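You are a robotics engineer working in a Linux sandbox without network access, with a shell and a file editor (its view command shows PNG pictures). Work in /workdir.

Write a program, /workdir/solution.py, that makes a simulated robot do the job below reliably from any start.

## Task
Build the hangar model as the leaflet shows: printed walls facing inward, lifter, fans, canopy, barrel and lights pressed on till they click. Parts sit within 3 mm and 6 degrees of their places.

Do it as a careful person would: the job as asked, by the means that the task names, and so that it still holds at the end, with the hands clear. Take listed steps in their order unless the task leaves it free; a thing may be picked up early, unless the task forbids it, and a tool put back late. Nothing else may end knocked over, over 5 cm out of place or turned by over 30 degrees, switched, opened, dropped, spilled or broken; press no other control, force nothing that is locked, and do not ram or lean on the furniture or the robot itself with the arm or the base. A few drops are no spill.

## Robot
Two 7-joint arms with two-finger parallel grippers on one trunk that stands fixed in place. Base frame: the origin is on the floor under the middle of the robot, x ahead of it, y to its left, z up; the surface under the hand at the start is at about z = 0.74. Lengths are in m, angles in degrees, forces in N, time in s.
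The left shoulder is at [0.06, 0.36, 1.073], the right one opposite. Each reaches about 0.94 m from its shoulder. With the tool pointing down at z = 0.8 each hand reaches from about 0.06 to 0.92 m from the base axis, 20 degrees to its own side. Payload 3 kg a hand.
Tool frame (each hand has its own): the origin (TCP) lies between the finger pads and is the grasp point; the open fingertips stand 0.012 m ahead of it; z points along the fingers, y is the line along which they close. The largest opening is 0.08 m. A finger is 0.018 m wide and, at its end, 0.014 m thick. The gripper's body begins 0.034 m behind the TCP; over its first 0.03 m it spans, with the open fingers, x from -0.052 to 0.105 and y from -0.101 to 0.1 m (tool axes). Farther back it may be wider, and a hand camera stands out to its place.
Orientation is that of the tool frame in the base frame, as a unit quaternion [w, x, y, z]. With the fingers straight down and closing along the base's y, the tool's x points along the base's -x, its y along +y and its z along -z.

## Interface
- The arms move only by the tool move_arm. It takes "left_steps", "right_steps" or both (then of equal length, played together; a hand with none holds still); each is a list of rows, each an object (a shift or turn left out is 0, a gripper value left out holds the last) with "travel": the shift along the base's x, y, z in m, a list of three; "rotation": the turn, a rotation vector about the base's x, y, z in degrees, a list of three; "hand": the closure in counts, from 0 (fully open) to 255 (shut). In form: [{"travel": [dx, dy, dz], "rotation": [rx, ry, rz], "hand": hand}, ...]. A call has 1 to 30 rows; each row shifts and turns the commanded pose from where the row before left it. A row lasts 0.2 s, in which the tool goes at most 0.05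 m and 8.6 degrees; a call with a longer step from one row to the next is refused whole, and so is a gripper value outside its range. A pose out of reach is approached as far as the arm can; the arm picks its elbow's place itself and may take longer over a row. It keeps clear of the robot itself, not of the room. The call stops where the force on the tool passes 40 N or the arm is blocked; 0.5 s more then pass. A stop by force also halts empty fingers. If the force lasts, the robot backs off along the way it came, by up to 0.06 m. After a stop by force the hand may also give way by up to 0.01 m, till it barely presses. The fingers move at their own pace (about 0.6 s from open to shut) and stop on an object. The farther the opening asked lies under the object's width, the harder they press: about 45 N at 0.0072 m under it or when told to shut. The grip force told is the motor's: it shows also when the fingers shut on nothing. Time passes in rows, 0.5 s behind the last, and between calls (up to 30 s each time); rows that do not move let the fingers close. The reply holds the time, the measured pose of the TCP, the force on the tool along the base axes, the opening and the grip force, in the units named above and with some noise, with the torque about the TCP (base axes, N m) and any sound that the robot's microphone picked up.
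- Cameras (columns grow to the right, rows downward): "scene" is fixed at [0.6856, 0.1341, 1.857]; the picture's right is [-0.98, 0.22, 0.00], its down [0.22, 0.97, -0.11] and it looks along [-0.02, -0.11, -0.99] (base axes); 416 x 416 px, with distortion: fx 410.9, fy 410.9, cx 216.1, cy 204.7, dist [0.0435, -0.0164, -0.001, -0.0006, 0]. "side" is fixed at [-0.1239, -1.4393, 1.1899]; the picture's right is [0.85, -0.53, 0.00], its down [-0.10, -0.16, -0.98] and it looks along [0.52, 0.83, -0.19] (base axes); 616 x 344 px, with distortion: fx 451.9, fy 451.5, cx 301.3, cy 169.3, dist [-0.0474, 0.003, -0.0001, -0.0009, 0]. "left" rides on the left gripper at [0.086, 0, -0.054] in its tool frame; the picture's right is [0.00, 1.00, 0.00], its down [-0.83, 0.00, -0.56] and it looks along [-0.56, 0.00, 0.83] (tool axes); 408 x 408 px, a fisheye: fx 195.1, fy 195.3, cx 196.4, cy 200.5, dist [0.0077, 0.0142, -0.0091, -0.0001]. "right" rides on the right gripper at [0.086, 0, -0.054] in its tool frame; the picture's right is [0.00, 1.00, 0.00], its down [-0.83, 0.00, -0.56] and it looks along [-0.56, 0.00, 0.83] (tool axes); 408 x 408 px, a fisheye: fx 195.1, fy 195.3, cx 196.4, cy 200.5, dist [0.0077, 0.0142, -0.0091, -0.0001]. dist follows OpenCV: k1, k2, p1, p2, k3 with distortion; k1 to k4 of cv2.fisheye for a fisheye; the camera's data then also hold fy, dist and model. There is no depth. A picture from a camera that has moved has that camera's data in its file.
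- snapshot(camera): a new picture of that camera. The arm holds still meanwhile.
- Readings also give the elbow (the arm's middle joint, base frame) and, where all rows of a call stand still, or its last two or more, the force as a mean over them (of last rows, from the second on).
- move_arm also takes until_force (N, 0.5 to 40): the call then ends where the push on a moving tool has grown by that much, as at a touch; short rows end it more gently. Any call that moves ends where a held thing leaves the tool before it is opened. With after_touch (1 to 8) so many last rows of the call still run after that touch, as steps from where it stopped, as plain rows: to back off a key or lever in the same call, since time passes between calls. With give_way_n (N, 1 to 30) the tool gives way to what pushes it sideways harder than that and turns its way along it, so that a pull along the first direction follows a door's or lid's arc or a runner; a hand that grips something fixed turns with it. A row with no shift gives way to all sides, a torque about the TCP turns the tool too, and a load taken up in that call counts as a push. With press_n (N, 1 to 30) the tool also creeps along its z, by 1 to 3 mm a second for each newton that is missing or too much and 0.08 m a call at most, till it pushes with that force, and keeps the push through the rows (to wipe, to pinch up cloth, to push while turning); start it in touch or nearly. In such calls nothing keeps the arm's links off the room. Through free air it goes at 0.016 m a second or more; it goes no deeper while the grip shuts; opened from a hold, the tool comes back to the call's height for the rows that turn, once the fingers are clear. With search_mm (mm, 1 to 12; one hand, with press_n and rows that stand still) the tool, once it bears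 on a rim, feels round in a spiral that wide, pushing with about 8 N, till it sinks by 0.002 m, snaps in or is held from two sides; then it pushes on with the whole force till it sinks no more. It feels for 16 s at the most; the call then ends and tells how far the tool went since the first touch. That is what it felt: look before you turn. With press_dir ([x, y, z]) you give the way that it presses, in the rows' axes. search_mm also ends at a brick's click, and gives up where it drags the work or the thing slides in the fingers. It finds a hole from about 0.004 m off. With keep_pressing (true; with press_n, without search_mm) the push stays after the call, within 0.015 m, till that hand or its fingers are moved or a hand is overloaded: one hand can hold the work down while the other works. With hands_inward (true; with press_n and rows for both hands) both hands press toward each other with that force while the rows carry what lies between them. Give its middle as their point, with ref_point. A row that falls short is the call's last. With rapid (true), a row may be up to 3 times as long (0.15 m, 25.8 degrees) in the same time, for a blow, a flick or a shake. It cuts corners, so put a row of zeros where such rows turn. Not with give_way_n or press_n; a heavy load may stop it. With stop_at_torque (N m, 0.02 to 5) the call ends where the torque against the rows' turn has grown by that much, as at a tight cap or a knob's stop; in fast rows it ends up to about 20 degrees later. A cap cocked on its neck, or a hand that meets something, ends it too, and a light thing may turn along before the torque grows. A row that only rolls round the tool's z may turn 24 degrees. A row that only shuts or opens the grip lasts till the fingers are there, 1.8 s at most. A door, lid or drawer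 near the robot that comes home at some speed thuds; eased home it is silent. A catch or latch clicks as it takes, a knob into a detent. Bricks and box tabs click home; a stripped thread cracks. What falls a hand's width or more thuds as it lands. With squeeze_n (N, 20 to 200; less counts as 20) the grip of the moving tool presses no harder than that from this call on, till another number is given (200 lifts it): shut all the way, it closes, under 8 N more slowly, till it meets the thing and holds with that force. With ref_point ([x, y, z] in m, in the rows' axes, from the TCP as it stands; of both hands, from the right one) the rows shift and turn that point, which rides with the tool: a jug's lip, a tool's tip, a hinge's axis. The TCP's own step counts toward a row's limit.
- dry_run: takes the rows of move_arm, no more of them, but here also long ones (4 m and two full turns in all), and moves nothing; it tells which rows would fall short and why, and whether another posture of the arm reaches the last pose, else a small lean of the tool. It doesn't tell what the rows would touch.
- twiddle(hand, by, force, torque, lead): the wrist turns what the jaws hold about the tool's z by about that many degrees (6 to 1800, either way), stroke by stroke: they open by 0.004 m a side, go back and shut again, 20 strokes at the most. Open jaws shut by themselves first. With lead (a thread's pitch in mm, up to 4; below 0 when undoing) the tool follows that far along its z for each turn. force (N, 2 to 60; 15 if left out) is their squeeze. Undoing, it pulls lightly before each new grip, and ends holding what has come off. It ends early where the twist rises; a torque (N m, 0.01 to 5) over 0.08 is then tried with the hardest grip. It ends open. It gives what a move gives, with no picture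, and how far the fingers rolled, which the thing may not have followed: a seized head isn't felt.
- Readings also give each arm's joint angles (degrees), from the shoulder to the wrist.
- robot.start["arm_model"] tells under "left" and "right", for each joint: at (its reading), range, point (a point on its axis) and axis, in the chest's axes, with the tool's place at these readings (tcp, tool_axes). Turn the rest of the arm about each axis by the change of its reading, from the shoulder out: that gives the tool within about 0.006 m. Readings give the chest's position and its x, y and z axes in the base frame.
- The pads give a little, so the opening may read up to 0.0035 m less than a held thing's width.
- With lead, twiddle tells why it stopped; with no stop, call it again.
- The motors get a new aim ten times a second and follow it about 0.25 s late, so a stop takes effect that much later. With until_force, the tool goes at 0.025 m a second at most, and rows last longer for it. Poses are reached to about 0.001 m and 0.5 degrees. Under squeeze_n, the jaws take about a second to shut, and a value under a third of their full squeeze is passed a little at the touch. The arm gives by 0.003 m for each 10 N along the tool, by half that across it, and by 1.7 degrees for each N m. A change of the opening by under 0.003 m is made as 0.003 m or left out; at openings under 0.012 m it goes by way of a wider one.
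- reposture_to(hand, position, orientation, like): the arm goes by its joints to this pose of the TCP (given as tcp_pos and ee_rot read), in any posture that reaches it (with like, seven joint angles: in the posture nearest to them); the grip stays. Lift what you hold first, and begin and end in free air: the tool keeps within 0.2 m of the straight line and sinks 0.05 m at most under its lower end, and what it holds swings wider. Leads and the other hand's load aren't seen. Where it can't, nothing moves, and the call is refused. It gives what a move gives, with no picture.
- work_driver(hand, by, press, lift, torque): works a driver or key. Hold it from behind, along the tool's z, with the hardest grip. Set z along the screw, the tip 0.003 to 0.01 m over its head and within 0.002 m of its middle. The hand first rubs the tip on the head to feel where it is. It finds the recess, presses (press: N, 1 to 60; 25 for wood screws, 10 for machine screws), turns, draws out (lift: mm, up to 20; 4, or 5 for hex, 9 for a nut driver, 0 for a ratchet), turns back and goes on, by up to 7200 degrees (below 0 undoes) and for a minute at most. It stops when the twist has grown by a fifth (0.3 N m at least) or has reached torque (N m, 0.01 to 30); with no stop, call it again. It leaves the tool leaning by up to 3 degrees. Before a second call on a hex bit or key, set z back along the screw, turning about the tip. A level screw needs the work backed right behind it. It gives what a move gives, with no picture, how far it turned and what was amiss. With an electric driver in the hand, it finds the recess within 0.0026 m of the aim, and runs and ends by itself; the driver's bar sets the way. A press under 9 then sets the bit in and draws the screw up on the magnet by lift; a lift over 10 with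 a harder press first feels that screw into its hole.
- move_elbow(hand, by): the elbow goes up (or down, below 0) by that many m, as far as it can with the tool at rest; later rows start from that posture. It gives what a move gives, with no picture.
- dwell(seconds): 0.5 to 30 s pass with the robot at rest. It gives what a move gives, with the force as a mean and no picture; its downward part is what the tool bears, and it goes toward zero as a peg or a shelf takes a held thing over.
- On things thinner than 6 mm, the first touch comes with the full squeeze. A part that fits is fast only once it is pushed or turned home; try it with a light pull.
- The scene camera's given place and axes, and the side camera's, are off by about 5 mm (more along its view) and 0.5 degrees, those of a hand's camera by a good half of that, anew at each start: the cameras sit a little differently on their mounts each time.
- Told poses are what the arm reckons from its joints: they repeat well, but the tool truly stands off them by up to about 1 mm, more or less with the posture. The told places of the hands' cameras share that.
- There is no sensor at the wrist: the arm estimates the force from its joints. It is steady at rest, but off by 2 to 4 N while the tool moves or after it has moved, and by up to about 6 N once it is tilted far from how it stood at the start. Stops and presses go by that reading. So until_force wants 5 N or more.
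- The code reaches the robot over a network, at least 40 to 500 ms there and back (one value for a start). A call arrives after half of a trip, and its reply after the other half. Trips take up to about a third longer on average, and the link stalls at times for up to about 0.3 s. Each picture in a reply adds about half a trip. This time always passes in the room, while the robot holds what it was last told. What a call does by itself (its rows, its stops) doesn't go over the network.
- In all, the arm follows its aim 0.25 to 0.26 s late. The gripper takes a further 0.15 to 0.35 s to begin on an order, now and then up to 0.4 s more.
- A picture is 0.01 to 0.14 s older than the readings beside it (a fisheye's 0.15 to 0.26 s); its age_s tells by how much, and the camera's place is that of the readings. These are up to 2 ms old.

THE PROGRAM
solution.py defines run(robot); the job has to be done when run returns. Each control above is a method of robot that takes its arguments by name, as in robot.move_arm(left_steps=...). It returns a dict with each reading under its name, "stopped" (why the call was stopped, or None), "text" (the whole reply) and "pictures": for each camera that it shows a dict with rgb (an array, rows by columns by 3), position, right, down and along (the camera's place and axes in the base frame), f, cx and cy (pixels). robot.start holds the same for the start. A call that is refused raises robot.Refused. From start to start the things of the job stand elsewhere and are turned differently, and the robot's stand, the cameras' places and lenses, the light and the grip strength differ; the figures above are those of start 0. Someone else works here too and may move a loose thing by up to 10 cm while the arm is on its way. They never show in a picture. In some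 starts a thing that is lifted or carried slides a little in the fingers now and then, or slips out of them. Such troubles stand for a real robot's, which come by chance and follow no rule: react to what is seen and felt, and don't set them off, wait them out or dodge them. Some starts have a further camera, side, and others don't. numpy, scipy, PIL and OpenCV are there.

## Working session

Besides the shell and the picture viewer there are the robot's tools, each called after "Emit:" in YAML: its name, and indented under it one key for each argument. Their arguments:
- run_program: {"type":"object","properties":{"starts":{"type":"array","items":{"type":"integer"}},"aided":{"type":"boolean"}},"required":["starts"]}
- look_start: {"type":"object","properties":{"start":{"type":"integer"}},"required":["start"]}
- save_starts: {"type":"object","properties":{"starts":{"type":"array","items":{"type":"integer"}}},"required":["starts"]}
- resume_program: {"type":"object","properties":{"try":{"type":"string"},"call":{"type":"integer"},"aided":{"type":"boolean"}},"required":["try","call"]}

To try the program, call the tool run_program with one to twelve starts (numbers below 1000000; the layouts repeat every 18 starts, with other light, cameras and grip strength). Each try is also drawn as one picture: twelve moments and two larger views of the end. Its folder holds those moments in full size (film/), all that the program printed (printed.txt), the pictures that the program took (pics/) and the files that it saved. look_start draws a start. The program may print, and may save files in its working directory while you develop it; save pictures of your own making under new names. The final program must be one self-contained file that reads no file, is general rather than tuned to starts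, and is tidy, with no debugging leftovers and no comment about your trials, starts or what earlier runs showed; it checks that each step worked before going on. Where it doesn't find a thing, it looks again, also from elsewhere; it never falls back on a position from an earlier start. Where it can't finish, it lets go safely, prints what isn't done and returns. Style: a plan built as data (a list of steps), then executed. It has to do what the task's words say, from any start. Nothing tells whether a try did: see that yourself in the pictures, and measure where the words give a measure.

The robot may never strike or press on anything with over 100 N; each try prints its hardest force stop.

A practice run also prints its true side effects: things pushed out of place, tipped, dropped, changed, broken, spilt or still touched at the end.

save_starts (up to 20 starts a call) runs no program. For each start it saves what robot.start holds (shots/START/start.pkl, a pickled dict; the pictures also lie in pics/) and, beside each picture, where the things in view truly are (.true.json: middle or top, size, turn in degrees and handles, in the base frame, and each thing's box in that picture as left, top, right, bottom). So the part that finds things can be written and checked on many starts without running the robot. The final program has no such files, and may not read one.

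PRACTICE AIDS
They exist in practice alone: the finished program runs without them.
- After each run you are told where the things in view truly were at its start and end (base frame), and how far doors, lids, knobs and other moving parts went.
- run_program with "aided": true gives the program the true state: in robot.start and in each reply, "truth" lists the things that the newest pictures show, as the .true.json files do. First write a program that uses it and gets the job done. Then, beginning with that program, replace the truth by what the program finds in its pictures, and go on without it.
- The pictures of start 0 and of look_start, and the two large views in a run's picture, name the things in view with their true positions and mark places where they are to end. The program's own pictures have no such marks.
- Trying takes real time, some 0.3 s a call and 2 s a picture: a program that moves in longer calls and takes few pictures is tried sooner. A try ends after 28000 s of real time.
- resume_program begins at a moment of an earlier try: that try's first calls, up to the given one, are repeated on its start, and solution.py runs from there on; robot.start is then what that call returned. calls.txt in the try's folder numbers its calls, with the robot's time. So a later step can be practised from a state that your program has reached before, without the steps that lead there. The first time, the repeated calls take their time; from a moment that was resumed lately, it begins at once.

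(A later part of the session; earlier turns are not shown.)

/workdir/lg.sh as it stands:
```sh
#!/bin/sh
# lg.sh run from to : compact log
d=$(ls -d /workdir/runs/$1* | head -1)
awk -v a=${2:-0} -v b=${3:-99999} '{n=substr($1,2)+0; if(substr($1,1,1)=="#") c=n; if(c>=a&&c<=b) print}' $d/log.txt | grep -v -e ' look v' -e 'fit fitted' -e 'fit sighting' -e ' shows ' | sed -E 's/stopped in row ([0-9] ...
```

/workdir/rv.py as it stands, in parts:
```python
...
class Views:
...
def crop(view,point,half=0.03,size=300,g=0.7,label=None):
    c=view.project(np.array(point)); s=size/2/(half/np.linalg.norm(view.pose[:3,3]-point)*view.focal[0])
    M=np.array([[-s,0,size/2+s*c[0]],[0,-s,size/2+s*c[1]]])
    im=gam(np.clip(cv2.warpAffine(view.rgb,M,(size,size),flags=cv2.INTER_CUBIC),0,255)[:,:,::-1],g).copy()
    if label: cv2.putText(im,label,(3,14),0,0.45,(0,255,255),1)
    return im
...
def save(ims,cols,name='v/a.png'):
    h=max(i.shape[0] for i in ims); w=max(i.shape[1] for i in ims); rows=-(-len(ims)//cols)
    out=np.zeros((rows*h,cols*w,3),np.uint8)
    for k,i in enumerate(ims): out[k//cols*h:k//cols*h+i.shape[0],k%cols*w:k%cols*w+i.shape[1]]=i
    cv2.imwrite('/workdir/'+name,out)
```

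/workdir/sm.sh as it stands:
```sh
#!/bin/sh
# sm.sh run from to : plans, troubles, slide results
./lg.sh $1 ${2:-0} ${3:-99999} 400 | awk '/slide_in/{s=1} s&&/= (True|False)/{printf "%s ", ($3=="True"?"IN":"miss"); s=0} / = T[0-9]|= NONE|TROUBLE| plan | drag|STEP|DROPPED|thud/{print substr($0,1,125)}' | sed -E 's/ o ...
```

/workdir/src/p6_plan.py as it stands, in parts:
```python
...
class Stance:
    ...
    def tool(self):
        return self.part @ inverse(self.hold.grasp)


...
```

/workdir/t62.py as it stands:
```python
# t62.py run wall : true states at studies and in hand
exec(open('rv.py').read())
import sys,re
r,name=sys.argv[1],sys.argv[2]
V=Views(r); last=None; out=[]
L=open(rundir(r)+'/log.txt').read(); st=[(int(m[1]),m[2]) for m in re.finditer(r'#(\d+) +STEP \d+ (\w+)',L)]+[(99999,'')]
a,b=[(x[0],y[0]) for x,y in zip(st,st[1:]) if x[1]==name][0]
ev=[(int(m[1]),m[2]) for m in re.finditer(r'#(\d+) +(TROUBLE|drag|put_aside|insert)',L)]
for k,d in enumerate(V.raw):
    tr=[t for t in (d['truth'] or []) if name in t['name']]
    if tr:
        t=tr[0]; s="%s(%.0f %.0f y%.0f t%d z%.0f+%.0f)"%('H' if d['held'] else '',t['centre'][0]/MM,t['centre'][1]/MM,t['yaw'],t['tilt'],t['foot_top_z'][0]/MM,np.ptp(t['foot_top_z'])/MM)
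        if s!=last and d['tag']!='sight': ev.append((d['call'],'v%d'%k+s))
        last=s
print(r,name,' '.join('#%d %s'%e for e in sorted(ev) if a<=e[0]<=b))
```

```bash
cd /workdir && ./sm.sh 031_start73 480 1700 | head -70; python3 t62.py 031_start73 door | head -70
```

```text
IN #493 STEP 10 door wall(47.5, 60, 0) clock 1087
#502 plan door wall(646.4 185.4 756.3 y-90.0 t0.0) (723.4 -138.0 765.6 y-89.9 t0.1) next_transfer
#506 = T4.2 right(646.5 165.4 822.8 y-90.0 t0.0) c1.8 > right(723.4 -158.2 832.1 y-89.9 t0.1) c1.4 True 0.4s
miss miss miss miss miss miss miss miss #583 TROUBLE the door wall doesn't go home
IN #607 plan door wall(646.2 201.9 756.9 y-89.9 t3.0) (724.2 -137.5 765.5 y-89.8 t0.0) next_transfer
#609 = T3.3 left(649.3 201.8 816.3 y90.1 t3.0) c1.0 > left(417.7 50.3 800.0 y90.0 t0.0) c0.7 False 1.1s
#639 plan door wall(348.4 50.6 741.5 y89.9 t90.0) poses next_transfer
#641 = T6.8 left(382.4 48.5 756.8 y89.9 t45.0) c2.0 > left(365.5 61.1 783.1 y45.0 t45.0) c2.0 False 1.5s
#670 plan door wall(378.9 26.9 780.9 y44.6 t90.0) poses next_transfer
#674 = T6.3 right(337.2 68.3 783.1 y-44.4 t50.0) c1.9 > right(377.3 48.7 799.2 y-45.0 t40.0) c1.8 False 5.1s
#704 plan door wall(378.2 53.5 741.5 y-44.9 t90.0) poses next_transfer
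#706 = T6.7 left(403.7 76.1 756.8 y135.1 t45.0) c2.0 > left(386.5 61.1 783.1 y45.0 t45.0) c2.0 False 2.9s
#735 plan door wall(354.6 75.7 781.1 y42.0 t89.9) poses next_transfer
#737 = T6.5 left(396.2 34.4 783.2 y133.2 t50.1) c1.9 > left(375.7 -115.5 799.2 y90.0 t40.0) c1.7 False 7.0s
#768 plan door wall(447.0 -116.0 741.5 y-89.7 t90.0) poses next_transfer
#770 = T7.1 right(413.0 -114.0 756.8 y-89.7 t45.0) c2.1 > right(417.7 13.9 783.1 y-90.0 t45.0) c1.9 False 1.3s
#803 plan door wall(382.7 74.2 741.5 y89.9 t90.0) poses next_transfer
#805 = T6.8 left(416.7 72.0 756.8 y89.9 t45.0) c2.0 > left(386.5 82.1 783.1 y45.0 t45.0) c2.0 False 1.6s
#832 plan door wall(352.4 96.2 781.0 y-158.7 t89.9) poses next_transfer
#834 = T6.5 left(394.1 54.9 783.2 y135.1 t50.1) c1.8 > left(375.7 -94.5 799.2 y90.0 t40.0) c1.7 False 7.9s
#864 plan door wall(375.4 -97.0 741.5 y-89.8 t90.0) poses next_transfer
#866 = T7.4 right(409.4 -74.8 756.8 y-89.8 t45.0) c2.0 > right(386.5 -2.6 803.1 y-45.0 t45.0) c2.0 False 1.9s
#892 plan door wall(352.4 -15.9 781.0 y136.2 t90.0) poses next_transfer
#894 = T6.5 left(393.7 25.7 783.2 y-134.3 t50.0) c2.0 > left(377.9 8.3 799.2 y-0.0 t40.0) c1.9 False 6.7s
#928 plan door wall(378.3 7.3 741.5 y-179.9 t90.0) poses next_transfer
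#932 = T7.0 left(376.3 -26.7 756.8 y0.1 t45.0) c2.3 > left(386.5 19.1 783.1 y45.0 t45.0) c2.0 False 3.6s
#969 plan door wall(320.5 1.9 741.5 y-134.9 t90.0) poses next_transfer
#973 = T6.8 left(343.1 -23.6 756.8 y45.1 t45.0) c2.1 > left(386.5 40.1 783.1 y45.0 t45.0) c2.0 False 3.2s
#1009 plan door wall(322.5 22.5 741.5 y-135.0 t90.0) poses next_transfer
#1013 = T6.9 left(345.0 -3.0 756.8 y45.0 t45.0) c2.1 > left(365.5 40.1 783.1 y45.0 t45.0) c2.0 False 3.9s
#1040 TROUBLE the door wall isn't where it was
031_start73 door #493 v143(646 185 y-90 t0 z756+68) #514 insert #583 TROUBLE #586 v165H(646 194 y-90 t13 z789+84) #598 v166(648 201 y-90 t3 z756+68) #619 v172H(418 51 y-90 t0 z760+69) #628 v173(382 51 y-90 t90 z740+3) #656 v181H(354 51 y78 t90 z759+81) #666 v182(354 51 y45 t90 z740+81) #684 v187H(376 52 y-45 t0 z760+68) #693 v188(401 78 y-45 t90 z740+3) #721 v196H(377 52 y-156 t90 z761+81) #731 v197(378 52 y45 t90 z740+81) #748 v202H(376 -116 y90 t0 z759+69) #757 v203(412 -116 y90 t90 z740+3) #782 v211H(416 29 y44 t90 z759+81) #792 v212(416 74 y90 t90 z740+3) #818 v220H(376 72 y108 t90 z759+81) #828 v221(376 72 y-135 t90 z740+81) #844 v226H(374 -98 y-90 t0 z759+68) #853 v227(409 -97 y-90 t90 z740+3) #879 v235H(376 8 y170 t90 z760+81) #888 v236(376 8 y135 t90 z740+81) #906 v241H(377 9 y-180 t0 z761+68) #915 v242(378 -27 y-180 t90 z740+3) #946 v250H(375 10 y177 t90 z759+81) #956 v251(344 -22 y-135 t90 z740+3) #986 v259H(376 29 y-43 t90 z759+81) #996 v260(346 -2 y-135 t90 z740+3) #1026 v268H(355 29 y-158 t90 z759+81) #1036 v269(380 55 y45 t90 z740+3) #1040 TROUBLE
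```

```bash
cd /workdir && sed -n 1,260p src/p8_build.py | sed -n 36,262p
```

```text
    Step(BASE, action="square_pillars"),
    Step(RAIL, (0, 12.5, 70), 19),
    Step(LIGHT, (95, 60, 80), 9, presses=(0,)),
    Step(LIGHT, (-95, -35, 80), 9, presses=(0,)),
]

# Tool poses over the base: ahead, height, yaw and pitch. Camera places over the table: ahead and outward.
CALIBRATION_POSES = [(0, 0.9, -20, 0), (0, 0.93, -25, 30), (-0.06, 0.9, -110, 0), (-0.11, 0.9, -25, -20),
                     (-0.07, 0.9, 60, 0)]
SWEEPS = [[(-0.25, 0.12), (-0.1, 0.17), (0.06, 0.19), (0.06, 0.39), (-0.1, 0.39), (-0.25, 0.36)],
          [(-0.34, 0.05), (-0.34, 0.29), (-0.17, 0.46), (0, 0.46), (0.12, 0.3), (-0.03, 0.27), (-0.05, 0.1)]]


# ---------------------------------------------------------------- doing it

class Builder:
    def __init__(self, robot):
        self.arms = [Arm(robot, hand) for hand in HANDS]
        self.bench, self.searches, self.doubts, self.flaws = None, 0, [], []

    # ---- getting about

    def outline(self, arm):
        points = [BODY_POINTS, finger_points(arm.opening)]
        return np.vstack(points + ([apply(arm.grasp, arm.load.kind.shape.skin)] if arm.load else []))

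    def clear_heights(self, arm, poses, ground=0):
        """For each tool pose: the height from which on it keeps well clear of everything, and above that ground."""
        relief, outline = self.bench.relief(arm.load), self.outline(arm)
        bodies = (np.vstack([apply(T, outline), arm.joint_points(T)]) for T in poses)
        return np.array([T[2, 3] + max(0.014 - relief.clearance(body, 15), ground - body[:, 2].min())
                         for T, body in zip(poses, bodies)])

    def lifted(self, arm, T):
        return raised(T, self.clear_heights(arm, [T])[0])

    def route(self, arm, goal):
        """A way that rises, crosses at a clear height and sinks toward the goal: straight, or nearer the arm's home."""
        ground = TALLEST_PART * (np.linalg.norm((goal - arm.aim)[:2, 3]) > 0.03)
        inward = [shifted(T, (arm.home - T)[:3, 3] * (0.6, 0.6, 0)) for T in (arm.aim, goal)]
        upright = [tool_pose(T[:3, 3], arm.posture(T)[2]) for T in inward]
        for stops in ([arm.aim, *middle, goal] for middle in ([], upright, inward)):
            path = [arm.aim] + [T for A, B in zip(stops, stops[1:]) for T in arm.between(A, B, 0.012, 5)]
            height = self.clear_heights(arm, path, ground).max()
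            route = [raised(T, height) for T in stops] + [self.lifted(arm, goal)]
            if height < arm.home[2, 3] and arm.can_follow(route):
                return route
        return None

    def rest(self, but=None):
        for arm in self.arms:
            if arm is not but and gap(arm.aim, arm.home)[0] > 0.02:
                arm.move(*self.route(arm, arm.home) or [raised(arm.aim, 0.95)])
                arm.straighten()

    def go(self, arm, goal):
        """Goes clear of everything to the goal; the last stretch down it feels its way."""
        self.rest(but=arm)
        route = self.route(arm, goal) or self.rest() or self.route(arm, goal)
        if not route:
            raise Trouble(f"the {arm.hand} arm has no clear way")
        arm.move(*route)
        drop = (route[-1] - goal)[2, 3]
        if drop > MM and arm.feel(-Z * drop, 12, 5 * MM):
            raise Trouble("something is in the way")

    def look_from(self, arm, eye, turned=0):
        """Takes a picture from as near that place as reach and room allow, looking outward unless turned."""
        eye = np.minimum(eye, (np.inf, arm.chain.fence - 0.025, np.inf))
        way, yaw = unit((arm.home[:3, 3] - eye) * (1, 1, 0)), heading(eye - arm.shoulder) - turned * arm.side
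        for retreat, pitch in itertools.product(np.arange(0, 0.5, 0.02), (0, 15, -15)):
            wish = tool_pose(eye + way * retreat, yaw, pitch) @ pose(-arm.mount[:3, 3])
            if arm.strain(wish[None])[0] < np.inf and arm.posture(wish)[0] < WRIST_REACH - 0.01:
                T = self.lifted(arm, wish)
                if (T - wish)[2, 3] < 0.12 and arm.at_ease(T):
                    self.go(arm, T)
                    break
        return arm.look()

    def nearest_arm(self, point):
        return min(self.arms, key=lambda arm: np.linalg.norm(point - arm.shoulder))

    # ---- looking

    def spot_base(self, arm):
        for x, y in ((0.68, 0.05), (0.76, 0.12), (0.58, -0.05), (0.7, 0.3)):
            arm.move(tool_pose((x, y * arm.side, 0.97), -20 * arm.side))
            base = find_base(arm.look())
            if base is not None:
                return base
        raise Trouble("the base isn't to be seen")

    def calibrate(self, arm):
        base, views = self.bench.base.pose, []
        for ahead, z, yaw, pitch in CALIBRATION_POSES:
            arm.move(tool_pose((base[0, 3] + ahead, base[1, 3] + 0.02 * arm.side, z), yaw * arm.side, pitch))
            views.append(arm.look())
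        found = calibrate(views, base)
        if not found:
            raise Trouble("the views of the base don't agree")
        arm.mount, self.bench.base.pose = arm.mount @ found[0], found[1]
        plate = apply(found[1], BASE.shape.skin[BASE.shape.paint == "grey"])
        arm.grey = np.median(np.vstack([view.colours(plate) for view in views]), 0)
        for view in views:
            view.pose, view.grey = view.tool @ arm.mount, arm.grey
        return views

    def sweep(self, arm, places):
        return [self.look_from(arm, self.bench.middle + (x, y * arm.side, 0.22)) for x, y in places]

    def survey(self):
        left, right = self.arms
        right.move(right.home)
        self.bench, views = Bench(self.spot_base(left)), []
        for arm in self.arms:
            arm.chain.fence = self.bench.middle[1] + TABLE_HALF_WIDTH - LINK_RADIUS
            views += self.calibrate(arm)[::2] + self.sweep(arm, SWEEPS[0])
            self.rest()
        self.take_stock(views)
        if self.bench.missing():
            self.search()

    def take_stock(self, views):
        """Notes what the views show, and looks closely at what may be a missing part."""
        for hunch in itertools.islice(filter(self.bench.lacks, self.bench.find_missing(views)), 4):
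            if self.bench.follow(hunch, self.views_of(hunch)) and self.bench.lacks(hunch):
                self.bench.parts.append(hunch)

    def search(self):
        """Looks over the table from other places than the last time."""
        self.searches += 1
        places, views = SWEEPS[self.searches % len(SWEEPS)], []
        for arm in self.arms:
            arm.grip(FULL_OPENING)
            views += self.sweep(arm, places)
        self.take_stock(views)

    def look_at_base(self):
        arm = self.nearest_arm(self.bench.base.pose[:3, 3])
        for offset in ((-0.08, 0, 0.22), (-0.02, -0.08, 0.22), (-0.12, 0.08, 0.22)):
            view = self.look_from(arm, self.bench.base.pose[:3, 3] + offset)
            base = find_base(view)
            if base is not None:
                return self.bench.move(self.bench.base, base)
        raise Trouble("the base isn't to be seen")

    def views_of(self, thing):
        """Pictures from two sides and from above. They show an end of a lying part, and a turned wall's print."""
        arm = self.nearest_arm(thing.centre)
        arm.grip(FULL_OPENING)
        back, first = heading(arm.shoulder - thing.centre), 55
        if abs(thing.pose[2, 2]) < 0.7 and thing.kind not in WALLS:
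            first = wrapped(2 * (heading(thing.pose[:3, 2]) - back)) / 2
        above = thing.centre + Z * (0.1 + 0.6 * thing.kind.shape.radius)
        sides = [turn(Z, back + angle)[:3, 0] * 0.085 for angle in (first, first - np.copysign(110, first))]
        views = [self.look_from(arm, above + side) for side in sides]
        averted = thing.kind in WALLS and thing.pose[:3, 1] @ turn(Z, back)[:3, 0] > 0.4
        return views + [self.look_from(arm, above - thing.pose[:3, 1] * (0.08, 0.08, 0) * averted, 160 * averted)]

    def study(self, part):
        """Looks closely at a loose part, following it if it has moved. One that isn't there counts as missing."""
        for _ in range(3):
            views, was = self.views_of(part), Thing(part.kind, part.pose)
            if not self.bench.follow(part, views):
                break
            turned_round = part.kind in WALLS and part.pose[:3, 1] @ was.pose[:3, 1] < 0
            if np.linalg.norm(part.centre - was.centre) < 0.02 and not turned_round:
                return self.bench.review(views, part)
        self.bench.forget(part)
        raise Trouble(f"the {part.kind.name} isn't where it was")

    # ---- choosing

    def planner(self, part, goal, *without):
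        relief = self.bench.relief(part, *without)
        return Planner(self.arms, relief, self.bench.floor, part.kind, goal, self.doubts)

    def plan(self, part, goal, method):
        """What that method of the planner proposes, checked for reach; None if there is nothing."""
        for _ in range(8):
            transfer = method(self.planner(part, goal), part.pose)
            if transfer.cost == np.inf:
                break
            arm, tools = transfer.pick.arm, [transfer.pick.tool, transfer.place.tool]
            self.rest(but=arm)
            failed = [T for T in tools if not arm.can_reach(arm.home, T)]
            self.doubts += [(arm, T, np.inf if failed else RETRY_COST) for T in failed or tools]
            if not failed:
                return transfer
        return None

    def put_aside(self, part, goal):
        self.study(part)
        transfer = self.plan(part, goal, Planner.aside)
        if transfer:
            self.pick(part, transfer.pick)
            self.set_down(transfer.place)
        return bool(transfer)

    def make_room(self, part, goal):
        """Puts aside a loose part that is in the hand's way, or else drags the part into the open."""
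        others = [p for p in self.bench.parts if p is not part and not p.built and p.kind not in WALLS]
        for other in sorted(others, key=lambda p: np.linalg.norm(p.centre - part.centre)):
            ends = np.array([part.centre, goal[:3, 3]])
            distance = np.linalg.norm(other.centre - ends, axis=1).min() - other.kind.shape.radius
            if distance < 0.12 and self.planner(part, goal, other).next_transfer(part.pose).cost < np.inf:
                if self.put_aside(other, goal):
                    return
        stroke = self.plan(part, goal, Planner.drag)
        if not stroke:
            raise Trouble(f"there is no way to take the {part.kind.name}")
        self.drag(part, stroke)

    # ---- taking and setting down

    def drag(self, part, stroke):
        arm, low = stroke.pick.arm, stroke.pick.hold.low
        arm.grip(0)
        self.go(arm, shifted(stroke.pick.tool, Z * 0.02))
        if arm.feel(-Z * (0.023 if low else 0.028), 6, 2 * MM) or low:
            arm.move(shifted(arm.aim, Z * (1.3 if low else -1.5) * MM))
            arm.feel((stroke.place.tool - stroke.pick.tool)[:3, 3], 25 if low else 15, 4 * MM)
            part.pose = shifted(part.pose, (arm.tool - stroke.pick.tool)[:3, 3] * (1, 1, 0))
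        self.let_go(arm, 0)
```

```bash
cd /workdir && ./lg.sh 031_start73 493 610 230 | head -150
```

```text
#493 fit measure base (663.4 -90.6 765.7 y-89.9 t0.1) [-0.14 0.08 -0.03 | 0.02 0.04 0.01] 0.64
#493 = True 0.1s
#493 STEP 10 door wall(47.5, 60, 0) clock 1087
#493 free_hands
#494 . r 17 [-203.59 -173.85 253.1 ] -> [ 518.9 -359.5 1133.3] F [-0.8, -0.2, 0.5] op38.8 
#495 . r repo 0 0.0 hand=right position=[0.5202, -0.3601, 1.133] orientation=[0, 0, 1, 0] like=[1.9698485235762537, -17.493319684413045, -1.7823642803473565, 128.2689414171974, -0.5716272261666941, 69.21479246111879, 0.46993722215
#495 study door wall(646.4 185.6 756.3 y-90.0 t0.0)
#496 . l 4 [0. 0. 0.] hand=0 -> [ 520.1 359.8 1133. ] F [1.0, 0.4, -0.4] op79.9 
#497 . l 24 [ 134.11 -258.86 -262.65] -> [655. 100.7 870. ] F [1.5, 0.2, -0.8] op79.9 
#499 . l 11 [ 45.17 152.59 0. ] -> [700.5 253.2 869.9] F [0.3, 0.3, -0.1] op79.9 
#501 . l 9 [ 24.73 -90.36 0. ] -> [724.8 162.7 870.5] F [0.9, 0.2, -1.0] op79.9 
#502 follow door wall(646.4 185.6 756.3 y-90.0 t0.0) [v144 v145 v146]
#502 fit standing_fits door wall (646.4 185.4 756.3 y-90.0 t0.0) [0.22 0.02 -0.00 | -0.03 0.01 0.07] 0.85
#502 fit standing_fits door wall (642.6 186.1 762.9 y-92.3 t10.9) [-0.50 -5.13 5.75 | -0.51 -0.68 -2.43] 0.22
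#502 fit standing_fits door wall (643.2 186.3 752.1 y-90.1 t5.4) [-0.68 -2.95 -4.43 | -0.78 -0.10 -0.07] 0.43
#502 fit standing_fits door wall (649.6 186.4 749.9 y-89.8 t5.3) [-0.86 2.73 -6.70 | 0.71 0.46 0.16] 0.36
#502 fit standing_fits door wall (655.5 189.3 761.0 y-85.5 t16.9) [-3.67 10.00 2.94 | 6.24 3.72 3.76] 0.24
#502 fit standing_fits door wall (646.4 189.5 756.3 y-90.0 t0.0) [2.04 0.04 -0.01 | -0.01 0.00 0.05] 0.69
#502 fit standing_fits door wall (641.8 184.9 757.5 y-89.2 t14.0) [6.67 -4.88 0.29 | -3.16 -3.94 0.04] 0.20
#502 fit standing_fits door wall (643.0 188.1 749.8 y-88.7 t7.3) [3.50 -2.91 -6.83 | -2.40 1.98 1.53] 0.42
#502 fit standing_fits door wall (650.0 186.1 754.3 y-89.7 t7.8) [5.52 3.48 -2.35 | 3.23 0.50 0.26] 0.38
#502 fit standing_fits door wall (650.4 194.7 757.1 y-85.0 t13.0) [-3.10 4.26 0.02 | 2.61 -1.47 5.45] 0.21
#502 fit standing_fits door wall (646.5 181.7 756.3 y-90.0 t0.0) [-2.14 0.07 -0.04 | -0.01 0.01 0.08] 0.71
#502 fit standing_fits door wall (643.9 185.1 764.5 y-89.5 t10.2) [-5.54 -4.11 7.60 | 1.30 4.68 1.34] 0.21
#502 fit standing_fits door wall (645.5 185.7 756.1 y-89.8 t1.0) [-6.08 -0.92 -0.32 | 3.69 0.45 0.22] 0.69
#502 fit standing_fits door wall (648.9 183.0 754.1 y-89.5 t6.9) [-3.40 2.39 -2.41 | 2.28 0.92 0.43] 0.36
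#502 fit standing_fits door wall (651.1 187.9 758.6 y-88.1 t13.4) [-8.31 5.24 1.37 | 1.50 6.49 0.68] 0.27
#502 fit standing_fits door wall (646.5 185.4 824.4 y90.0 t0.0) [-0.22 0.07 -0.09 | 0.02 0.01 -0.08] 0.66
#502 fit standing_fits door wall (655.6 186.2 829.7 y88.6 t11.2) [0.61 -4.31 -5.82 | 0.83 0.74 1.27] 0.21
#502 fit standing_fits door wall (649.5 186.3 829.5 y90.2 t4.5) [0.75 -2.82 -5.20 | -0.07 0.27 -0.24] 0.38
#502 fit standing_fits door wall (640.7 185.5 820.6 y90.3 t7.4) [-0.08 -0.49 3.46 | -2.77 -0.77 -0.46] 0.38
#502 fit standing_fits door wall (637.5 184.9 826.0 y91.7 t10.0) [-0.73 3.86 -2.12 | 0.39 1.56 -1.45] 0.34
#502 fit standing_fits door wall (646.5 189.5 824.4 y90.0 t0.0) [-2.08 0.08 -0.08 | 0.00 0.00 -0.05] 0.53
#502 fit standing_fits door wall (657.7 191.5 821.9 y90.5 t15.2) [-0.08 -0.80 1.45 | 3.41 -6.40 0.85] 0.20
#502 fit standing_fits door wall (650.0 188.3 826.6 y91.1 t6.0) [-3.31 -2.14 -2.31 | 0.00 -3.89 -0.79] 0.27
#502 fit standing_fits door wall (640.7 185.5 820.6 y90.3 t7.2) [-6.06 -0.48 3.44 | -2.60 -0.75 -0.46] 0.38
#502 fit standing_fits door wall (635.4 195.6 824.3 y95.3 t12.2) [4.04 1.47 -0.85 | -1.76 -1.53 -5.71] 0.21
#502 fit standing_fits door wall (646.5 181.6 824.4 y90.0 t0.0) [1.97 0.10 -0.06 | -0.00 0.01 -0.09] 0.54
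#502 fit standing_fits door wall (655.7 180.0 829.9 y90.0 t12.0) [0.38 -4.18 -6.02 | 0.92 4.19 -0.88] 0.19
#502 fit standing_fits door wall (649.7 184.0 829.4 y90.7 t4.9) [4.45 -2.67 -5.05 | 0.09 1.25 -0.88] 0.37
#502 fit standing_fits door wall (640.7 181.5 820.8 y90.4 t6.2) [1.94 -0.43 3.24 | -1.61 0.70 -0.33] 0.39
#502 fit standing_fits door wall (636.5 181.9 828.3 y90.2 t7.5) [2.26 3.35 -4.60 | 2.85 0.57 -0.20] 0.30
#502 = True 5.2s
#502 = True 0.1s
#502 = True 0.2s
#502 plan door wall(646.4 185.4 756.3 y-90.0 t0.0) (723.4 -138.0 765.6 y-89.9 t0.1) next_transfer
#503 . l 18 [-204.02 196.64 262.65] -> [ 520.4 359.7 1133.4] F [0.6, -1.6, -0.4] op79.9 
#504 . l repo 0 0.0 hand=left position=[0.5202, 0.3599, 1.133] orientation=[0, 0, 1, 0] like=[2.1050863366992076, -17.500265310321332, -1.9036651574713406, 128.27575567328867, -0.6160147880380378, 69.21635316662156, 0.513708886710
#506 = T4.2 right(646.5 165.4 822.8 y-90.0 t0.0) c1.8 op19 > right(723.4 -158.2 832.1 y-89.9 t0.1) c1.4 op19 True 0.4s
#506 pick door wall(646.4 185.4 756.3 y-90.0 t0.0) right(646.5 165.4 822.8 y-90.0 t0.0) c1.8 op19
#507 . r 4 [0. 0. 0.] hand=194 -> [ 520.1 -360.2 1133. ] F [-1.1, 0.2, -0.4] op19.7 
#508 . r 25 [ 126.27 525.46 -270.18] -> [646.3 165.6 862.8] F [-1.1, 0.5, 1.0] op19.7 
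#509 resting_pose door wall(646.4 185.4 756.3 y-90.0 t0.0) (646.4 185.4 756.3 y-90.0 t0.0) [v147]
#509 = True 0.1s
#509 = (646.6 182.5 756.3 y-90.2 t0.0) 0.2s
#510 . r 18 [ 0.25 -3.13 -36.99] uf=11 -> [646.7 162. 826.4] F [-0.8, 0.0, -1.2] op19.7 
#511 . r 4 [-0.15 0.47 -3.59] -> [646.1 163. 822.5] F [-0.6, 0.1, -0.8] op19.7 
#512 resting_pose door wall(646.4 185.4 756.3 y-90.0 t0.0) (646.6 182.5 756.3 y-90.2 t0.0) [v147 v148]
#512 = True 0.1s
#512 = (646.4 182.0 756.2 y-90.6 t0.0) 0.3s
#513 . r 4 [0. 0. 0.] hand=255 -> [646.1 163.1 822.6] F [-0.5, 0.0, -0.9] op2.4 
#514 . r 6 [ 0. 0. 25.] -> [645.9 162.3 847.4] F [0.5, -0.7, -2.0] op2.4 
#514 fit door wall(47.5, 60, 0) right(723.4 -158.2 832.1 y-89.9 t0.1) c1.4 op19
#514 insert right(723.4 -158.2 832.1 y-89.9 t0.1) c1.4 op19 base(663.4 -90.6 765.7 y-89.9 t0.1) 0.07 [(0.0 0.0 0.0 y0.0 t0.0) (0.0 0.0 0.0 y0.0 t0.0) (1.3 0.0 0.0 y0.0 t0.0) (-1.3 0.0 0.0 y0.0 t0.0) (0.0 1.1 0.0 y0.0 t0.0) (0.0 -1
#515 . r 18 [ 76.87 -319.81 87.65] -> [ 723.2 -157.4 935.6] F [0.2, 1.3, -0.7] op2.4 
#516 . r 3 [ 0. 0. -11.04] uf=12 -> [ 723.5 -157.1 924.1] F [-1.5, 0.1, -1.2] op2.4 
#517 load v149 [0.18 -0.28 3.17 | -0.09 0.81 -0.08] True
#517 fit measure base (663.2 -91.0 765.0 y-89.9 t0.1) [0.45 -0.13 -0.75 | 0.06 -0.17 0.05] 0.53
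#518 . r 10 [ 0.14 -0.38 -17.66] uf=11 -> [ 723.4 -157.7 906.7] F [-1.9, 0.3, -0.5] op2.4 
#519 load v150 [-0.12 0.03 -3.17 | 0.07 -0.75 -0.00] True
#519 fit measure base (663.2 -90.6 765.6 y-90.0 t0.1) [-0.37 -0.02 0.63 | -0.02 0.01 -0.06] 0.57
#519 slide_in right (723.3 -138.1 765.7 y-90.0 t0.1) 0.07 False
#520 . r 8 [ 0.39 1.59 -2.49] uf=11 -> [ 723.4 -155.6 904.2] F [-0.7, 0.0, -0.4] op2.4 
#521 . r 9 [ 0.27 -0.55 -0.01] uf=11 -> [ 724.3 -156.9 903.8] F [-1.7, 0.2, -1.4] op2.4 
#522 . r 9 [-0.36 0.42 0.23] uf=11 -> [ 723.7 -156.8 905.1] F [-1.1, 1.4, -0.7] op2.4 
#523 . r 9 [-0.06 0.41 -0.53] uf=11 -> [ 723.9 -155.8 904.4] F [-2.9, 0.1, -1.1] op2.4 
#524 . r 9 [-0.15 -0.16 -0.09] uf=11 -> [ 723.6 -156.2 904.8] F [-0.8, -0.1, -1.4] op2.4 
#525 . r 27 [ 0. 0. -80.58] uf=8 -> [ 724.2 -156.2 902.7] F [-1.8, 1.4, -1.3] op2.4 STOP3 force
#525 = False 0.0s
#526 . r 6 [ 0. 0. 17.26] -> [ 723.4 -155.9 919.9] F [-1.4, -0.2, -1.6] op2.4 
#527 load v151 [0.00 -0.02 0.01 | 0.04 0.04 0.02] True
#527 fit measure base (663.0 -90.7 765.4 y-90.0 t0.1) [0.11 -0.19 -0.26 | 0.01 0.04 -0.01] 0.51
#528 . r 8 [ -0.39 -1.42 -10.31] uf=11 -> [ 723.2 -157.5 909.8] F [-2.7, 1.0, -0.1] op2.4 
#529 load v152 [0.00 0.00 -0.00 | -0.06 -0.04 -0.01] True
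#529 fit measure base (663.0 -90.6 765.3 y-90.1 t0.0) [-0.17 -0.02 -0.07 | -0.04 -0.06 -0.10] 0.56
#529 slide_in right (723.0 -138.1 765.3 y-90.1 t0.0) 0.07 False
#530 . r 7 [-0.04 0.48 -6.18] uf=11 -> [ 723.5 -157.4 904.1] F [-0.1, 0.5, 0.1] op2.4 
#531 . r 9 [-0.31 0.34 -0.43] uf=11 -> [ 723. -156.6 903.8] F [-0.5, 1.4, -2.6] op2.4 
#532 . r 9 [ 0.1 -0.25 -0.11] uf=11 -> [ 723. -156.9 903.6] F [-1.5, -0.4, -0.9] op2.4 
#533 . r 27 [ 0. 0. -79.98] uf=8 -> [ 723.6 -157. 901.2] F [-0.8, -1.4, -1.9] op2.4 STOP4 force
#533 = False 0.0s
#534 . r 6 [ 0. 0. 18.4] -> [ 722.5 -157.3 919.3] F [-0.9, 0.6, -2.2] op2.4 
#535 load v153 [0.01 -0.03 0.02 | 0.08 0.13 0.02] True
#535 fit measure base (662.9 -90.7 765.2 y-90.0 t0.1) [0.08 -0.09 -0.13 | 0.04 0.00 0.08] 0.53
#536 . r 8 [ 0.16 -0.45 -10.11] uf=11 -> [ 723.5 -157.5 909.4] F [-2.4, 0.5, -1.2] op2.4 
#537 load v154 [-0.01 0.02 -0.02 | -0.08 -0.11 -0.02] True
#537 fit measure base (663.2 -90.8 765.4 y-90.0 t0.1) [0.15 0.29 0.28 | -0.03 -0.03 -0.04] 0.57
#537 slide_in right (723.2 -139.6 765.5 y-90.0 t0.1) 0.07 False
#538 . r 7 [-0.08 -1.21 -5.65] uf=11 -> [ 723.4 -158.9 903.9] F [-0.8, 0.1, -1.1] op2.4 
#539 . r 27 [ 0. 0. -80.15] uf=8 -> [ 724.2 -158.7 899.7] F [-1.7, -0.9, -2.2] op2.4 STOP4 force
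#539 = False 0.0s
#540 . r 7 [ 0. 0. 20.1] -> [ 723.2 -158.8 920.3] F [-2.9, 0.4, -0.9] op2.4 
#541 load v155 [-0.07 -0.05 2.66 | 0.06 0.60 0.00] True
#541 fit measure base (663.3 -90.4 765.4 y-89.9 t0.0) [-0.39 0.14 0.01 | 0.01 0.06 0.07] 0.55
#542 . r 9 [ 0.59 1.52 -12.71] uf=11 -> [ 723.5 -157. 907.7] F [-0.8, -0.5, 0.1] op2.4 
#543 load v156 [0.10 0.04 -2.65 | -0.05 -0.61 0.01] True
#543 fit measure base (663.1 -90.4 765.6 y-90.0 t0.0) [-0.04 -0.23 0.14 | 0.00 0.04 -0.05] 0.57
#543 slide_in right (723.1 -136.6 765.6 y-90.0 t0.0) 0.07 False
#544 . r 8 [-0.13 1.72 -3.77] uf=11 -> [ 724.3 -156.5 908.6] F [-2.3, -2.5, 7.2] op2.4 
#545 . r 8 [-0.92 0.85 -4.27] uf=11 -> [ 722.8 -156.3 900.6] F [-1.5, -3.9, 0.5] op2.4 
#546 . r 10 [0.28 1.01 2.11] uf=11 -> [ 722.9 -155.4 902.3] F [-0.4, -3.6, -0.2] op2.4 
#547 . r 9 [0.28 0.53 1.1 ] uf=11 -> [ 723.1 -154.9 903.6] F [-2.6, -3.9, -0.4] op2.4 
#548 . r 27 [ 0. 0. -79.49] uf=8 -> [ 723.5 -155. 902.1] F [-0.7, -2.1, 0.9] op2.4 STOP4 force
#548 = False 0.0s
#549 . r 6 [ 0. 0. 17.74] -> [ 723.3 -152.9 918.6] F [-2.4, -0.1, -1.2] op2.4 
#550 load v157 [-0.00 0.05 -0.01 | 0.00 -0.02 -0.01] True
#550 fit measure base (662.9 -90.5 765.5 y-89.9 t0.1) [0.16 -0.21 -0.09 | -0.02 0.03 0.13] 0.51
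#551 . r 8 [ 0.11 -2.07 -10.13] uf=11 -> [ 723.5 -154.9 909.1] F [0.6, 0.6, -1.6] op2.4 
#552 load v158 [0.00 -0.00 0.00 | -0.03 0.04 -0.01] True
#552 fit measure base (663.1 -90.5 765.2 y-89.9 t0.0) [-0.05 0.18 -0.32 | 0.01 -0.07 -0.01] 0.55
#552 slide_in right (724.3 -137.9 765.2 y-89.9 t0.0) 0.07 False
#553 . r 7 [ 0.79 -1.87 -5.6 ] uf=11 -> [ 723.8 -157.1 903.7] F [-0.5, 0.1, -1.7] op2.4 
#554 . r 9 [ 0.53 0.22 -0.2 ] uf=11 -> [ 724.4 -156.2 903.4] F [-2.0, -0.1, -2.0] op2.4 
#555 . r 9 [-0.01 -0.4 0.05] uf=11 -> [ 724.4 -156.6 903.8] F [-1.5, 0.8, -0.8] op2.4 
#556 . r 9 [-0.06 -0.1 -0.18] uf=11 -> [ 724.5 -156.5 903.1] F [-1.9, 0.7, -1.3] op2.4 
#557 . r 27 [ 0. 0. -79.57] uf=8 -> [ 725.1 -156.5 900.6] F [-1.4, 0.2, -0.4] op2.4 STOP4 force
#557 = False 0.0s
#558 . r 6 [ 0. 0. 18.89] -> [ 724.7 -156.8 919.3] F [0.4, 0.8, -2.3] op2.4 
#559 load v159 [0.00 -0.03 0.01 | 0.07 -0.03 0.00] True
#559 fit measure base (663.2 -90.4 765.3 y-90.0 t0.0) [-0.05 0.07 0.11 | -0.02 -0.01 -0.09] 0.55
#560 . r 8 [-1.08 2.23 -9.91] uf=11 -> [ 724.1 -154.4 910.5] F [0.1, -0.2, -0.8] op2.4 
#561 load v160 [-0.02 -0.02 2.71 | -0.05 0.65 -0.01] True
#561 fit measure base (663.5 -90.4 765.4 y-89.8 t0.1) [-0.05 0.35 0.13 | 0.06 0.01 0.13] 0.55
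#561 slide_in right (722.5 -137.7 765.5 y-89.8 t0.1) 0.07 False
#562 . r 8 [-1.45 -2.9 -9.64] uf=11 -> [ 722.1 -157.3 900.6] F [-1.7, -0.7, 0.3] op2.4 
#563 . r 9 [0.5 0. 0.24] uf=11 -> [ 722.6 -157.4 900.7] F [-1.0, 0.5, 0.2] op2.4 
#564 . r 27 [ 0. 0. -79.84] uf=8 -> [ 722.7 -158. 898.6] F [-0.8, -0.7, -2.3] op2.4 STOP4 force
#564 = False 0.0s
#565 . r 6 [ 0. 0. 18.45] -> [ 722.7 -157.9 917.7] F [-1.4, 0.0, -1.9] op2.4 
#566 load v161 [0.05 0.02 -2.72 | 0.05 -0.60 0.02] True
#566 fit measure base (663.4 -90.5 765.1 y-89.8 t0.1) [0.13 -0.08 -0.33 | 0.02 -0.01 0.04] 0.57
#567 . r 9 [ 1.33 3. -7.57] uf=11 -> [ 724.1 -154. 909.8] F [-0.7, -1.8, -1.7] op2.4 
#568 load v162 [0.00 0.02 0.00 | -0.05 0.00 -0.04] True
#568 fit measure base (663.3 -90.3 765.0 y-89.9 t0.0) [-0.23 -0.18 -0.13 | -0.05 0.01 -0.06] 0.52
#568 slide_in right (723.4 -137.6 765.0 y-89.3 t0.0) 0.07 False
#569 . r 7 [-0.58 -2.66 -6.51] uf=11 -> [ 723. -157.7 903.3] F [-2.6, -1.7, -2.5] op2.4 
#570 . r 9 [0.63 1.28 0.08] uf=11 -> [ 724.9 -157. 907.6] F [-1.6, -1.6, 4.4] op2.4 
#571 . r 8 [-0.82 -0.24 -2.72] uf=11 -> [ 723.2 -157.2 901.2] F [-0.5, -4.0, -1.6] op2.4 
#572 . r 9 [0.24 0.49 1.3 ] uf=11 -> [ 724. -155.9 907.3] F [-2.1, -1.3, 7.1] op2.4 
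#573 . r 8 [-0.14 -0.75 -2.12] uf=11 -> [ 723.2 -157.9 900.2] F [-0.5, -3.5, -0.9] op2.4 
```

```bash
cd /workdir && cat rv.py && cat t57.py && cat t55.py
```

```text
# helper: load a run's views
exec(open('/workdir/dev.py').read())
import pickle,glob
KINDS = {k.name: k for k in [MAT, BASE, LEAFLET, HOLDER, *WALLS, *KIT]}
SHAPES = {**{k.name: k.shape for k in KINDS.values()}, "post": POST_SHAPE, "palm": PALM, "f1": FINGERS[1], "f2": FINGERS[-1]}
def load(path):
    class Un(pickle.Unpickler):
        def persistent_load(self, p): return {"kind": KINDS, "shape": SHAPES, "robot": {0: None}, "class": globals()}[p[0]][p[1]]
    return Un(open(path, "rb")).load()
def _vset(v, d):
    v.__dict__.update(d); v.evidences = {}
    v.rgb = cv2.GaussianBlur(np.float32(cv2.imdecode(d["png"], 1)), (0, 0), 0.7)
View.__setstate__=_vset
def _vcopy(v): w = View.__new__(View); w.__dict__.update(v.__dict__); return w
View.__copy__ = _vcopy
def rundir(r): return sorted(glob.glob('/workdir/runs/'+r))[0]
class Views:
    def __init__(s,r): s.raw=load(rundir(r)+'/views.pkl')
    def __len__(s): return len(s.raw)
    def __getitem__(s,k):
        v=View.__new__(View); _vset(v,s.raw[k]); return v
def P(T): return "(%.1f %.1f %.1f y%.1f t%.1f)" % (*T[:3, 3] / MM, heading(T[:3, 0]), np.degrees(np.arccos(np.clip((T[2, 2]), -1, 1))))
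def TW(A, B): t = twist_between(A, B); return "[%.2f %.2f %.2f | %.2f %.2f %.2f]" % (*t[:3] / MM, *np.degrees(t[3:]))
def crop(view,point,half=0.03,size=300,g=0.7,label=None):
    c=view.project(np.array(point)); s=size/2/(half/np.linalg.norm(view.pose[:3,3]-point)*view.focal[0])
    M=np.array([[-s,0,size/2+s*c[0]],[0,-s,size/2+s*c[1]]])
    im=gam(np.clip(cv2.warpAffine(view.rgb,M,(size,size),flags=cv2.INTER_CUBIC),0,255)[:,:,::-1],g).copy()
    if label: cv2.putText(im,label,(3,14),0,0.45,(0,255,255),1)
    return im
def whole(view,size=408,g=0.7,label=None):
    im=cv2.resize(gam(np.clip(view.rgb,0,255)[::-1,::-1,::-1],g).copy(),(size,size))
    if label: cv2.putText(im,label,(3,14),0,0.45,(0,255,255),1)
    return im
def save(ims,cols,name='v/a.png'):
    h=max(i.shape[0] for i in ims); w=max(i.shape[1] for i in ims); rows=-(-len(ims)//cols)
    out=np.zeros((rows*h,cols*w,3),np.uint8)
    for k,i in enumerate(ims): out[k//cols*h:k//cols*h+i.shape[0],k%cols*w:k%cols*w+i.shape[1]]=i
    cv2.imwrite('/workdir/'+name,out)
# t57.py run name from to : belief vs truth for a wall at each study
exec(open('rv.py').read())
import sys
r,name,a,b=sys.argv[1],sys.argv[2],int(sys.argv[3]),int(sys.argv[4])
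V=Views(r); last=None
for k,d in enumerate(V.raw):
    if a<=d['call']<=b:
        tr=[t for t in (d['truth'] or []) if name.split()[0] in t['name']]
        bel=[P(T) for kd,T,bu in d['things'] if kd.name==name]
        s=str([{kk:vv for kk,vv in t.items() if kk not in('name','box','boxes')} for t in tr][:1])[:170]+' '+str(bel)
        if s!=last: print(k,d['call'],d['tag'],s)
        last=s
exec(open('rv.py').read())
import sys
V=Views(sys.argv[1])
n=0
for k in range(len(V)):
    r=V.raw[k]
    if r['held'] and r['held'][0] is KINDS[sys.argv[2]+' wall'] and r['tag']=='sight':
        n+=1
        if n%int(sys.argv[3]): continue
        t=[t for t in r['truth'] if sys.argv[2] in t['name']]; h=[t for t in r['truth'] if 'holder' in t['name']]
        T=r['tool']@r['held'][1]; c=apply(T,PIPE_WALL.shape.centre)
        print(k,r['call'],np.round(c/MM,1),'lean %.1f'%np.degrees(np.arcsin(T[2,1])),[(x['centre'],x['yaw'],x['tilt'],x['foot_top_z']) for x in t],[x['centre'] for x in h])
save([whole(V[int(k)],500,label='v'+k) for k in sys.argv[4:]],2)
```

```bash
cd /workdir && python3 t55.py 031_start73 door 1 147 148 149 150 | head -20; python3 t57.py 031_start73 "door wall" 493 515; cat > t65.py <<'E'
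exec(open('rv.py').read())
V=Views('031_start73')
ims=[]
for k in (147,148):
    v=V[k]
    ims.append(crop(v,(0.6464,0.185,0.81),half=0.06,size=600,label='v%d'%k))
for k in (149,150):
    v=V[k]
    ims.append(crop(v,v.tool[:3,3],half=0.06,size=600,label='v%d'%k))
save(ims,2)
E
python3 t65.py
```

```text
149 517 [ 723.5 -138.1  891.8] lean -0.0 [([0.723, -0.135, 0.892], -90.0, 0, [0.858, 0.926])] []
150 519 [ 723.1 -138.6  877.6] lean -0.2 [([0.723, -0.136, 0.874], -90.0, 1, [0.839, 0.908])] []
151 527 [ 723.2 -137.4  887.4] lean -0.1 [([0.723, -0.134, 0.887], -90.0, 1, [0.853, 0.921])] []
152 529 [ 723.  -138.5  877.5] lean -0.0 [([0.723, -0.135, 0.877], -90.0, 0, [0.843, 0.912])] []
153 535 [ 722.3 -138.3  887.1] lean 0.0 [([0.722, -0.134, 0.887], -90.0, 1, [0.852, 0.922])] []
154 537 [ 723.2 -138.4  877.2] lean -0.0 [([0.723, -0.135, 0.877], -90.0, 1, [0.842, 0.912])] []
155 541 [ 722.9 -140.   888. ] lean 0.0 [([0.723, -0.136, 0.889], -90.0, 2, [0.853, 0.924])] []
156 543 [ 723.1 -137.9  878.2] lean -0.0 [([0.723, -0.134, 0.876], -90.0, 2, [0.84, 0.911])] []
157 550 [ 723.  -134.1  886.2] lean 0.0 [([0.723, -0.131, 0.886], -90.0, 0, [0.852, 0.92])] []
158 552 [ 723.4 -136.   876.8] lean 0.2 [([0.723, -0.133, 0.877], -90.0, 0, [0.843, 0.911])] []
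159 559 [ 724.5 -137.6  887.1] lean 0.2 [([0.724, -0.134, 0.888], -90.0, 2, [0.852, 0.923])] []
160 561 [ 723.9 -135.5  878.2] lean 0.2 [([0.724, -0.132, 0.879], -90.0, 1, [0.844, 0.914])] []
161 566 [ 722.5 -138.6  888.4] lean 0.3 [([0.722, -0.134, 0.887], -90.0, 3, [0.851, 0.923])] []
162 568 [ 723.9 -135.   877.5] lean 0.2 [([0.724, -0.131, 0.879], -90.0, 3, [0.843, 0.915])] []
163 578 [ 724.9 -141.   888.2] lean 0.3 [([0.725, -0.133, 0.894], -89.0, 13, [0.852, 0.936])] []
164 580 [ 724.6 -141.2  878.8] lean 0.2 [([0.724, -0.133, 0.885], -90.0, 13, [0.843, 0.927])] []
143 493 fit [{'centre': [0.646, 0.185, 0.79], 'size': [0.081, 0.003, 0.068], 'yaw': -90.0, 'tilt': 0, 'foot_top_z': [0.756, 0.824]}] ['(646.4 185.6 756.3 y-90.0 t0.0)']
147 509 take [{'centre': [0.646, 0.185, 0.79], 'size': [0.081, 0.003, 0.068], 'yaw': -90.0, 'tilt': 0, 'foot_top_z': [0.756, 0.824]}] ['(646.4 185.4 756.3 y-90.0 t0.0)']
```

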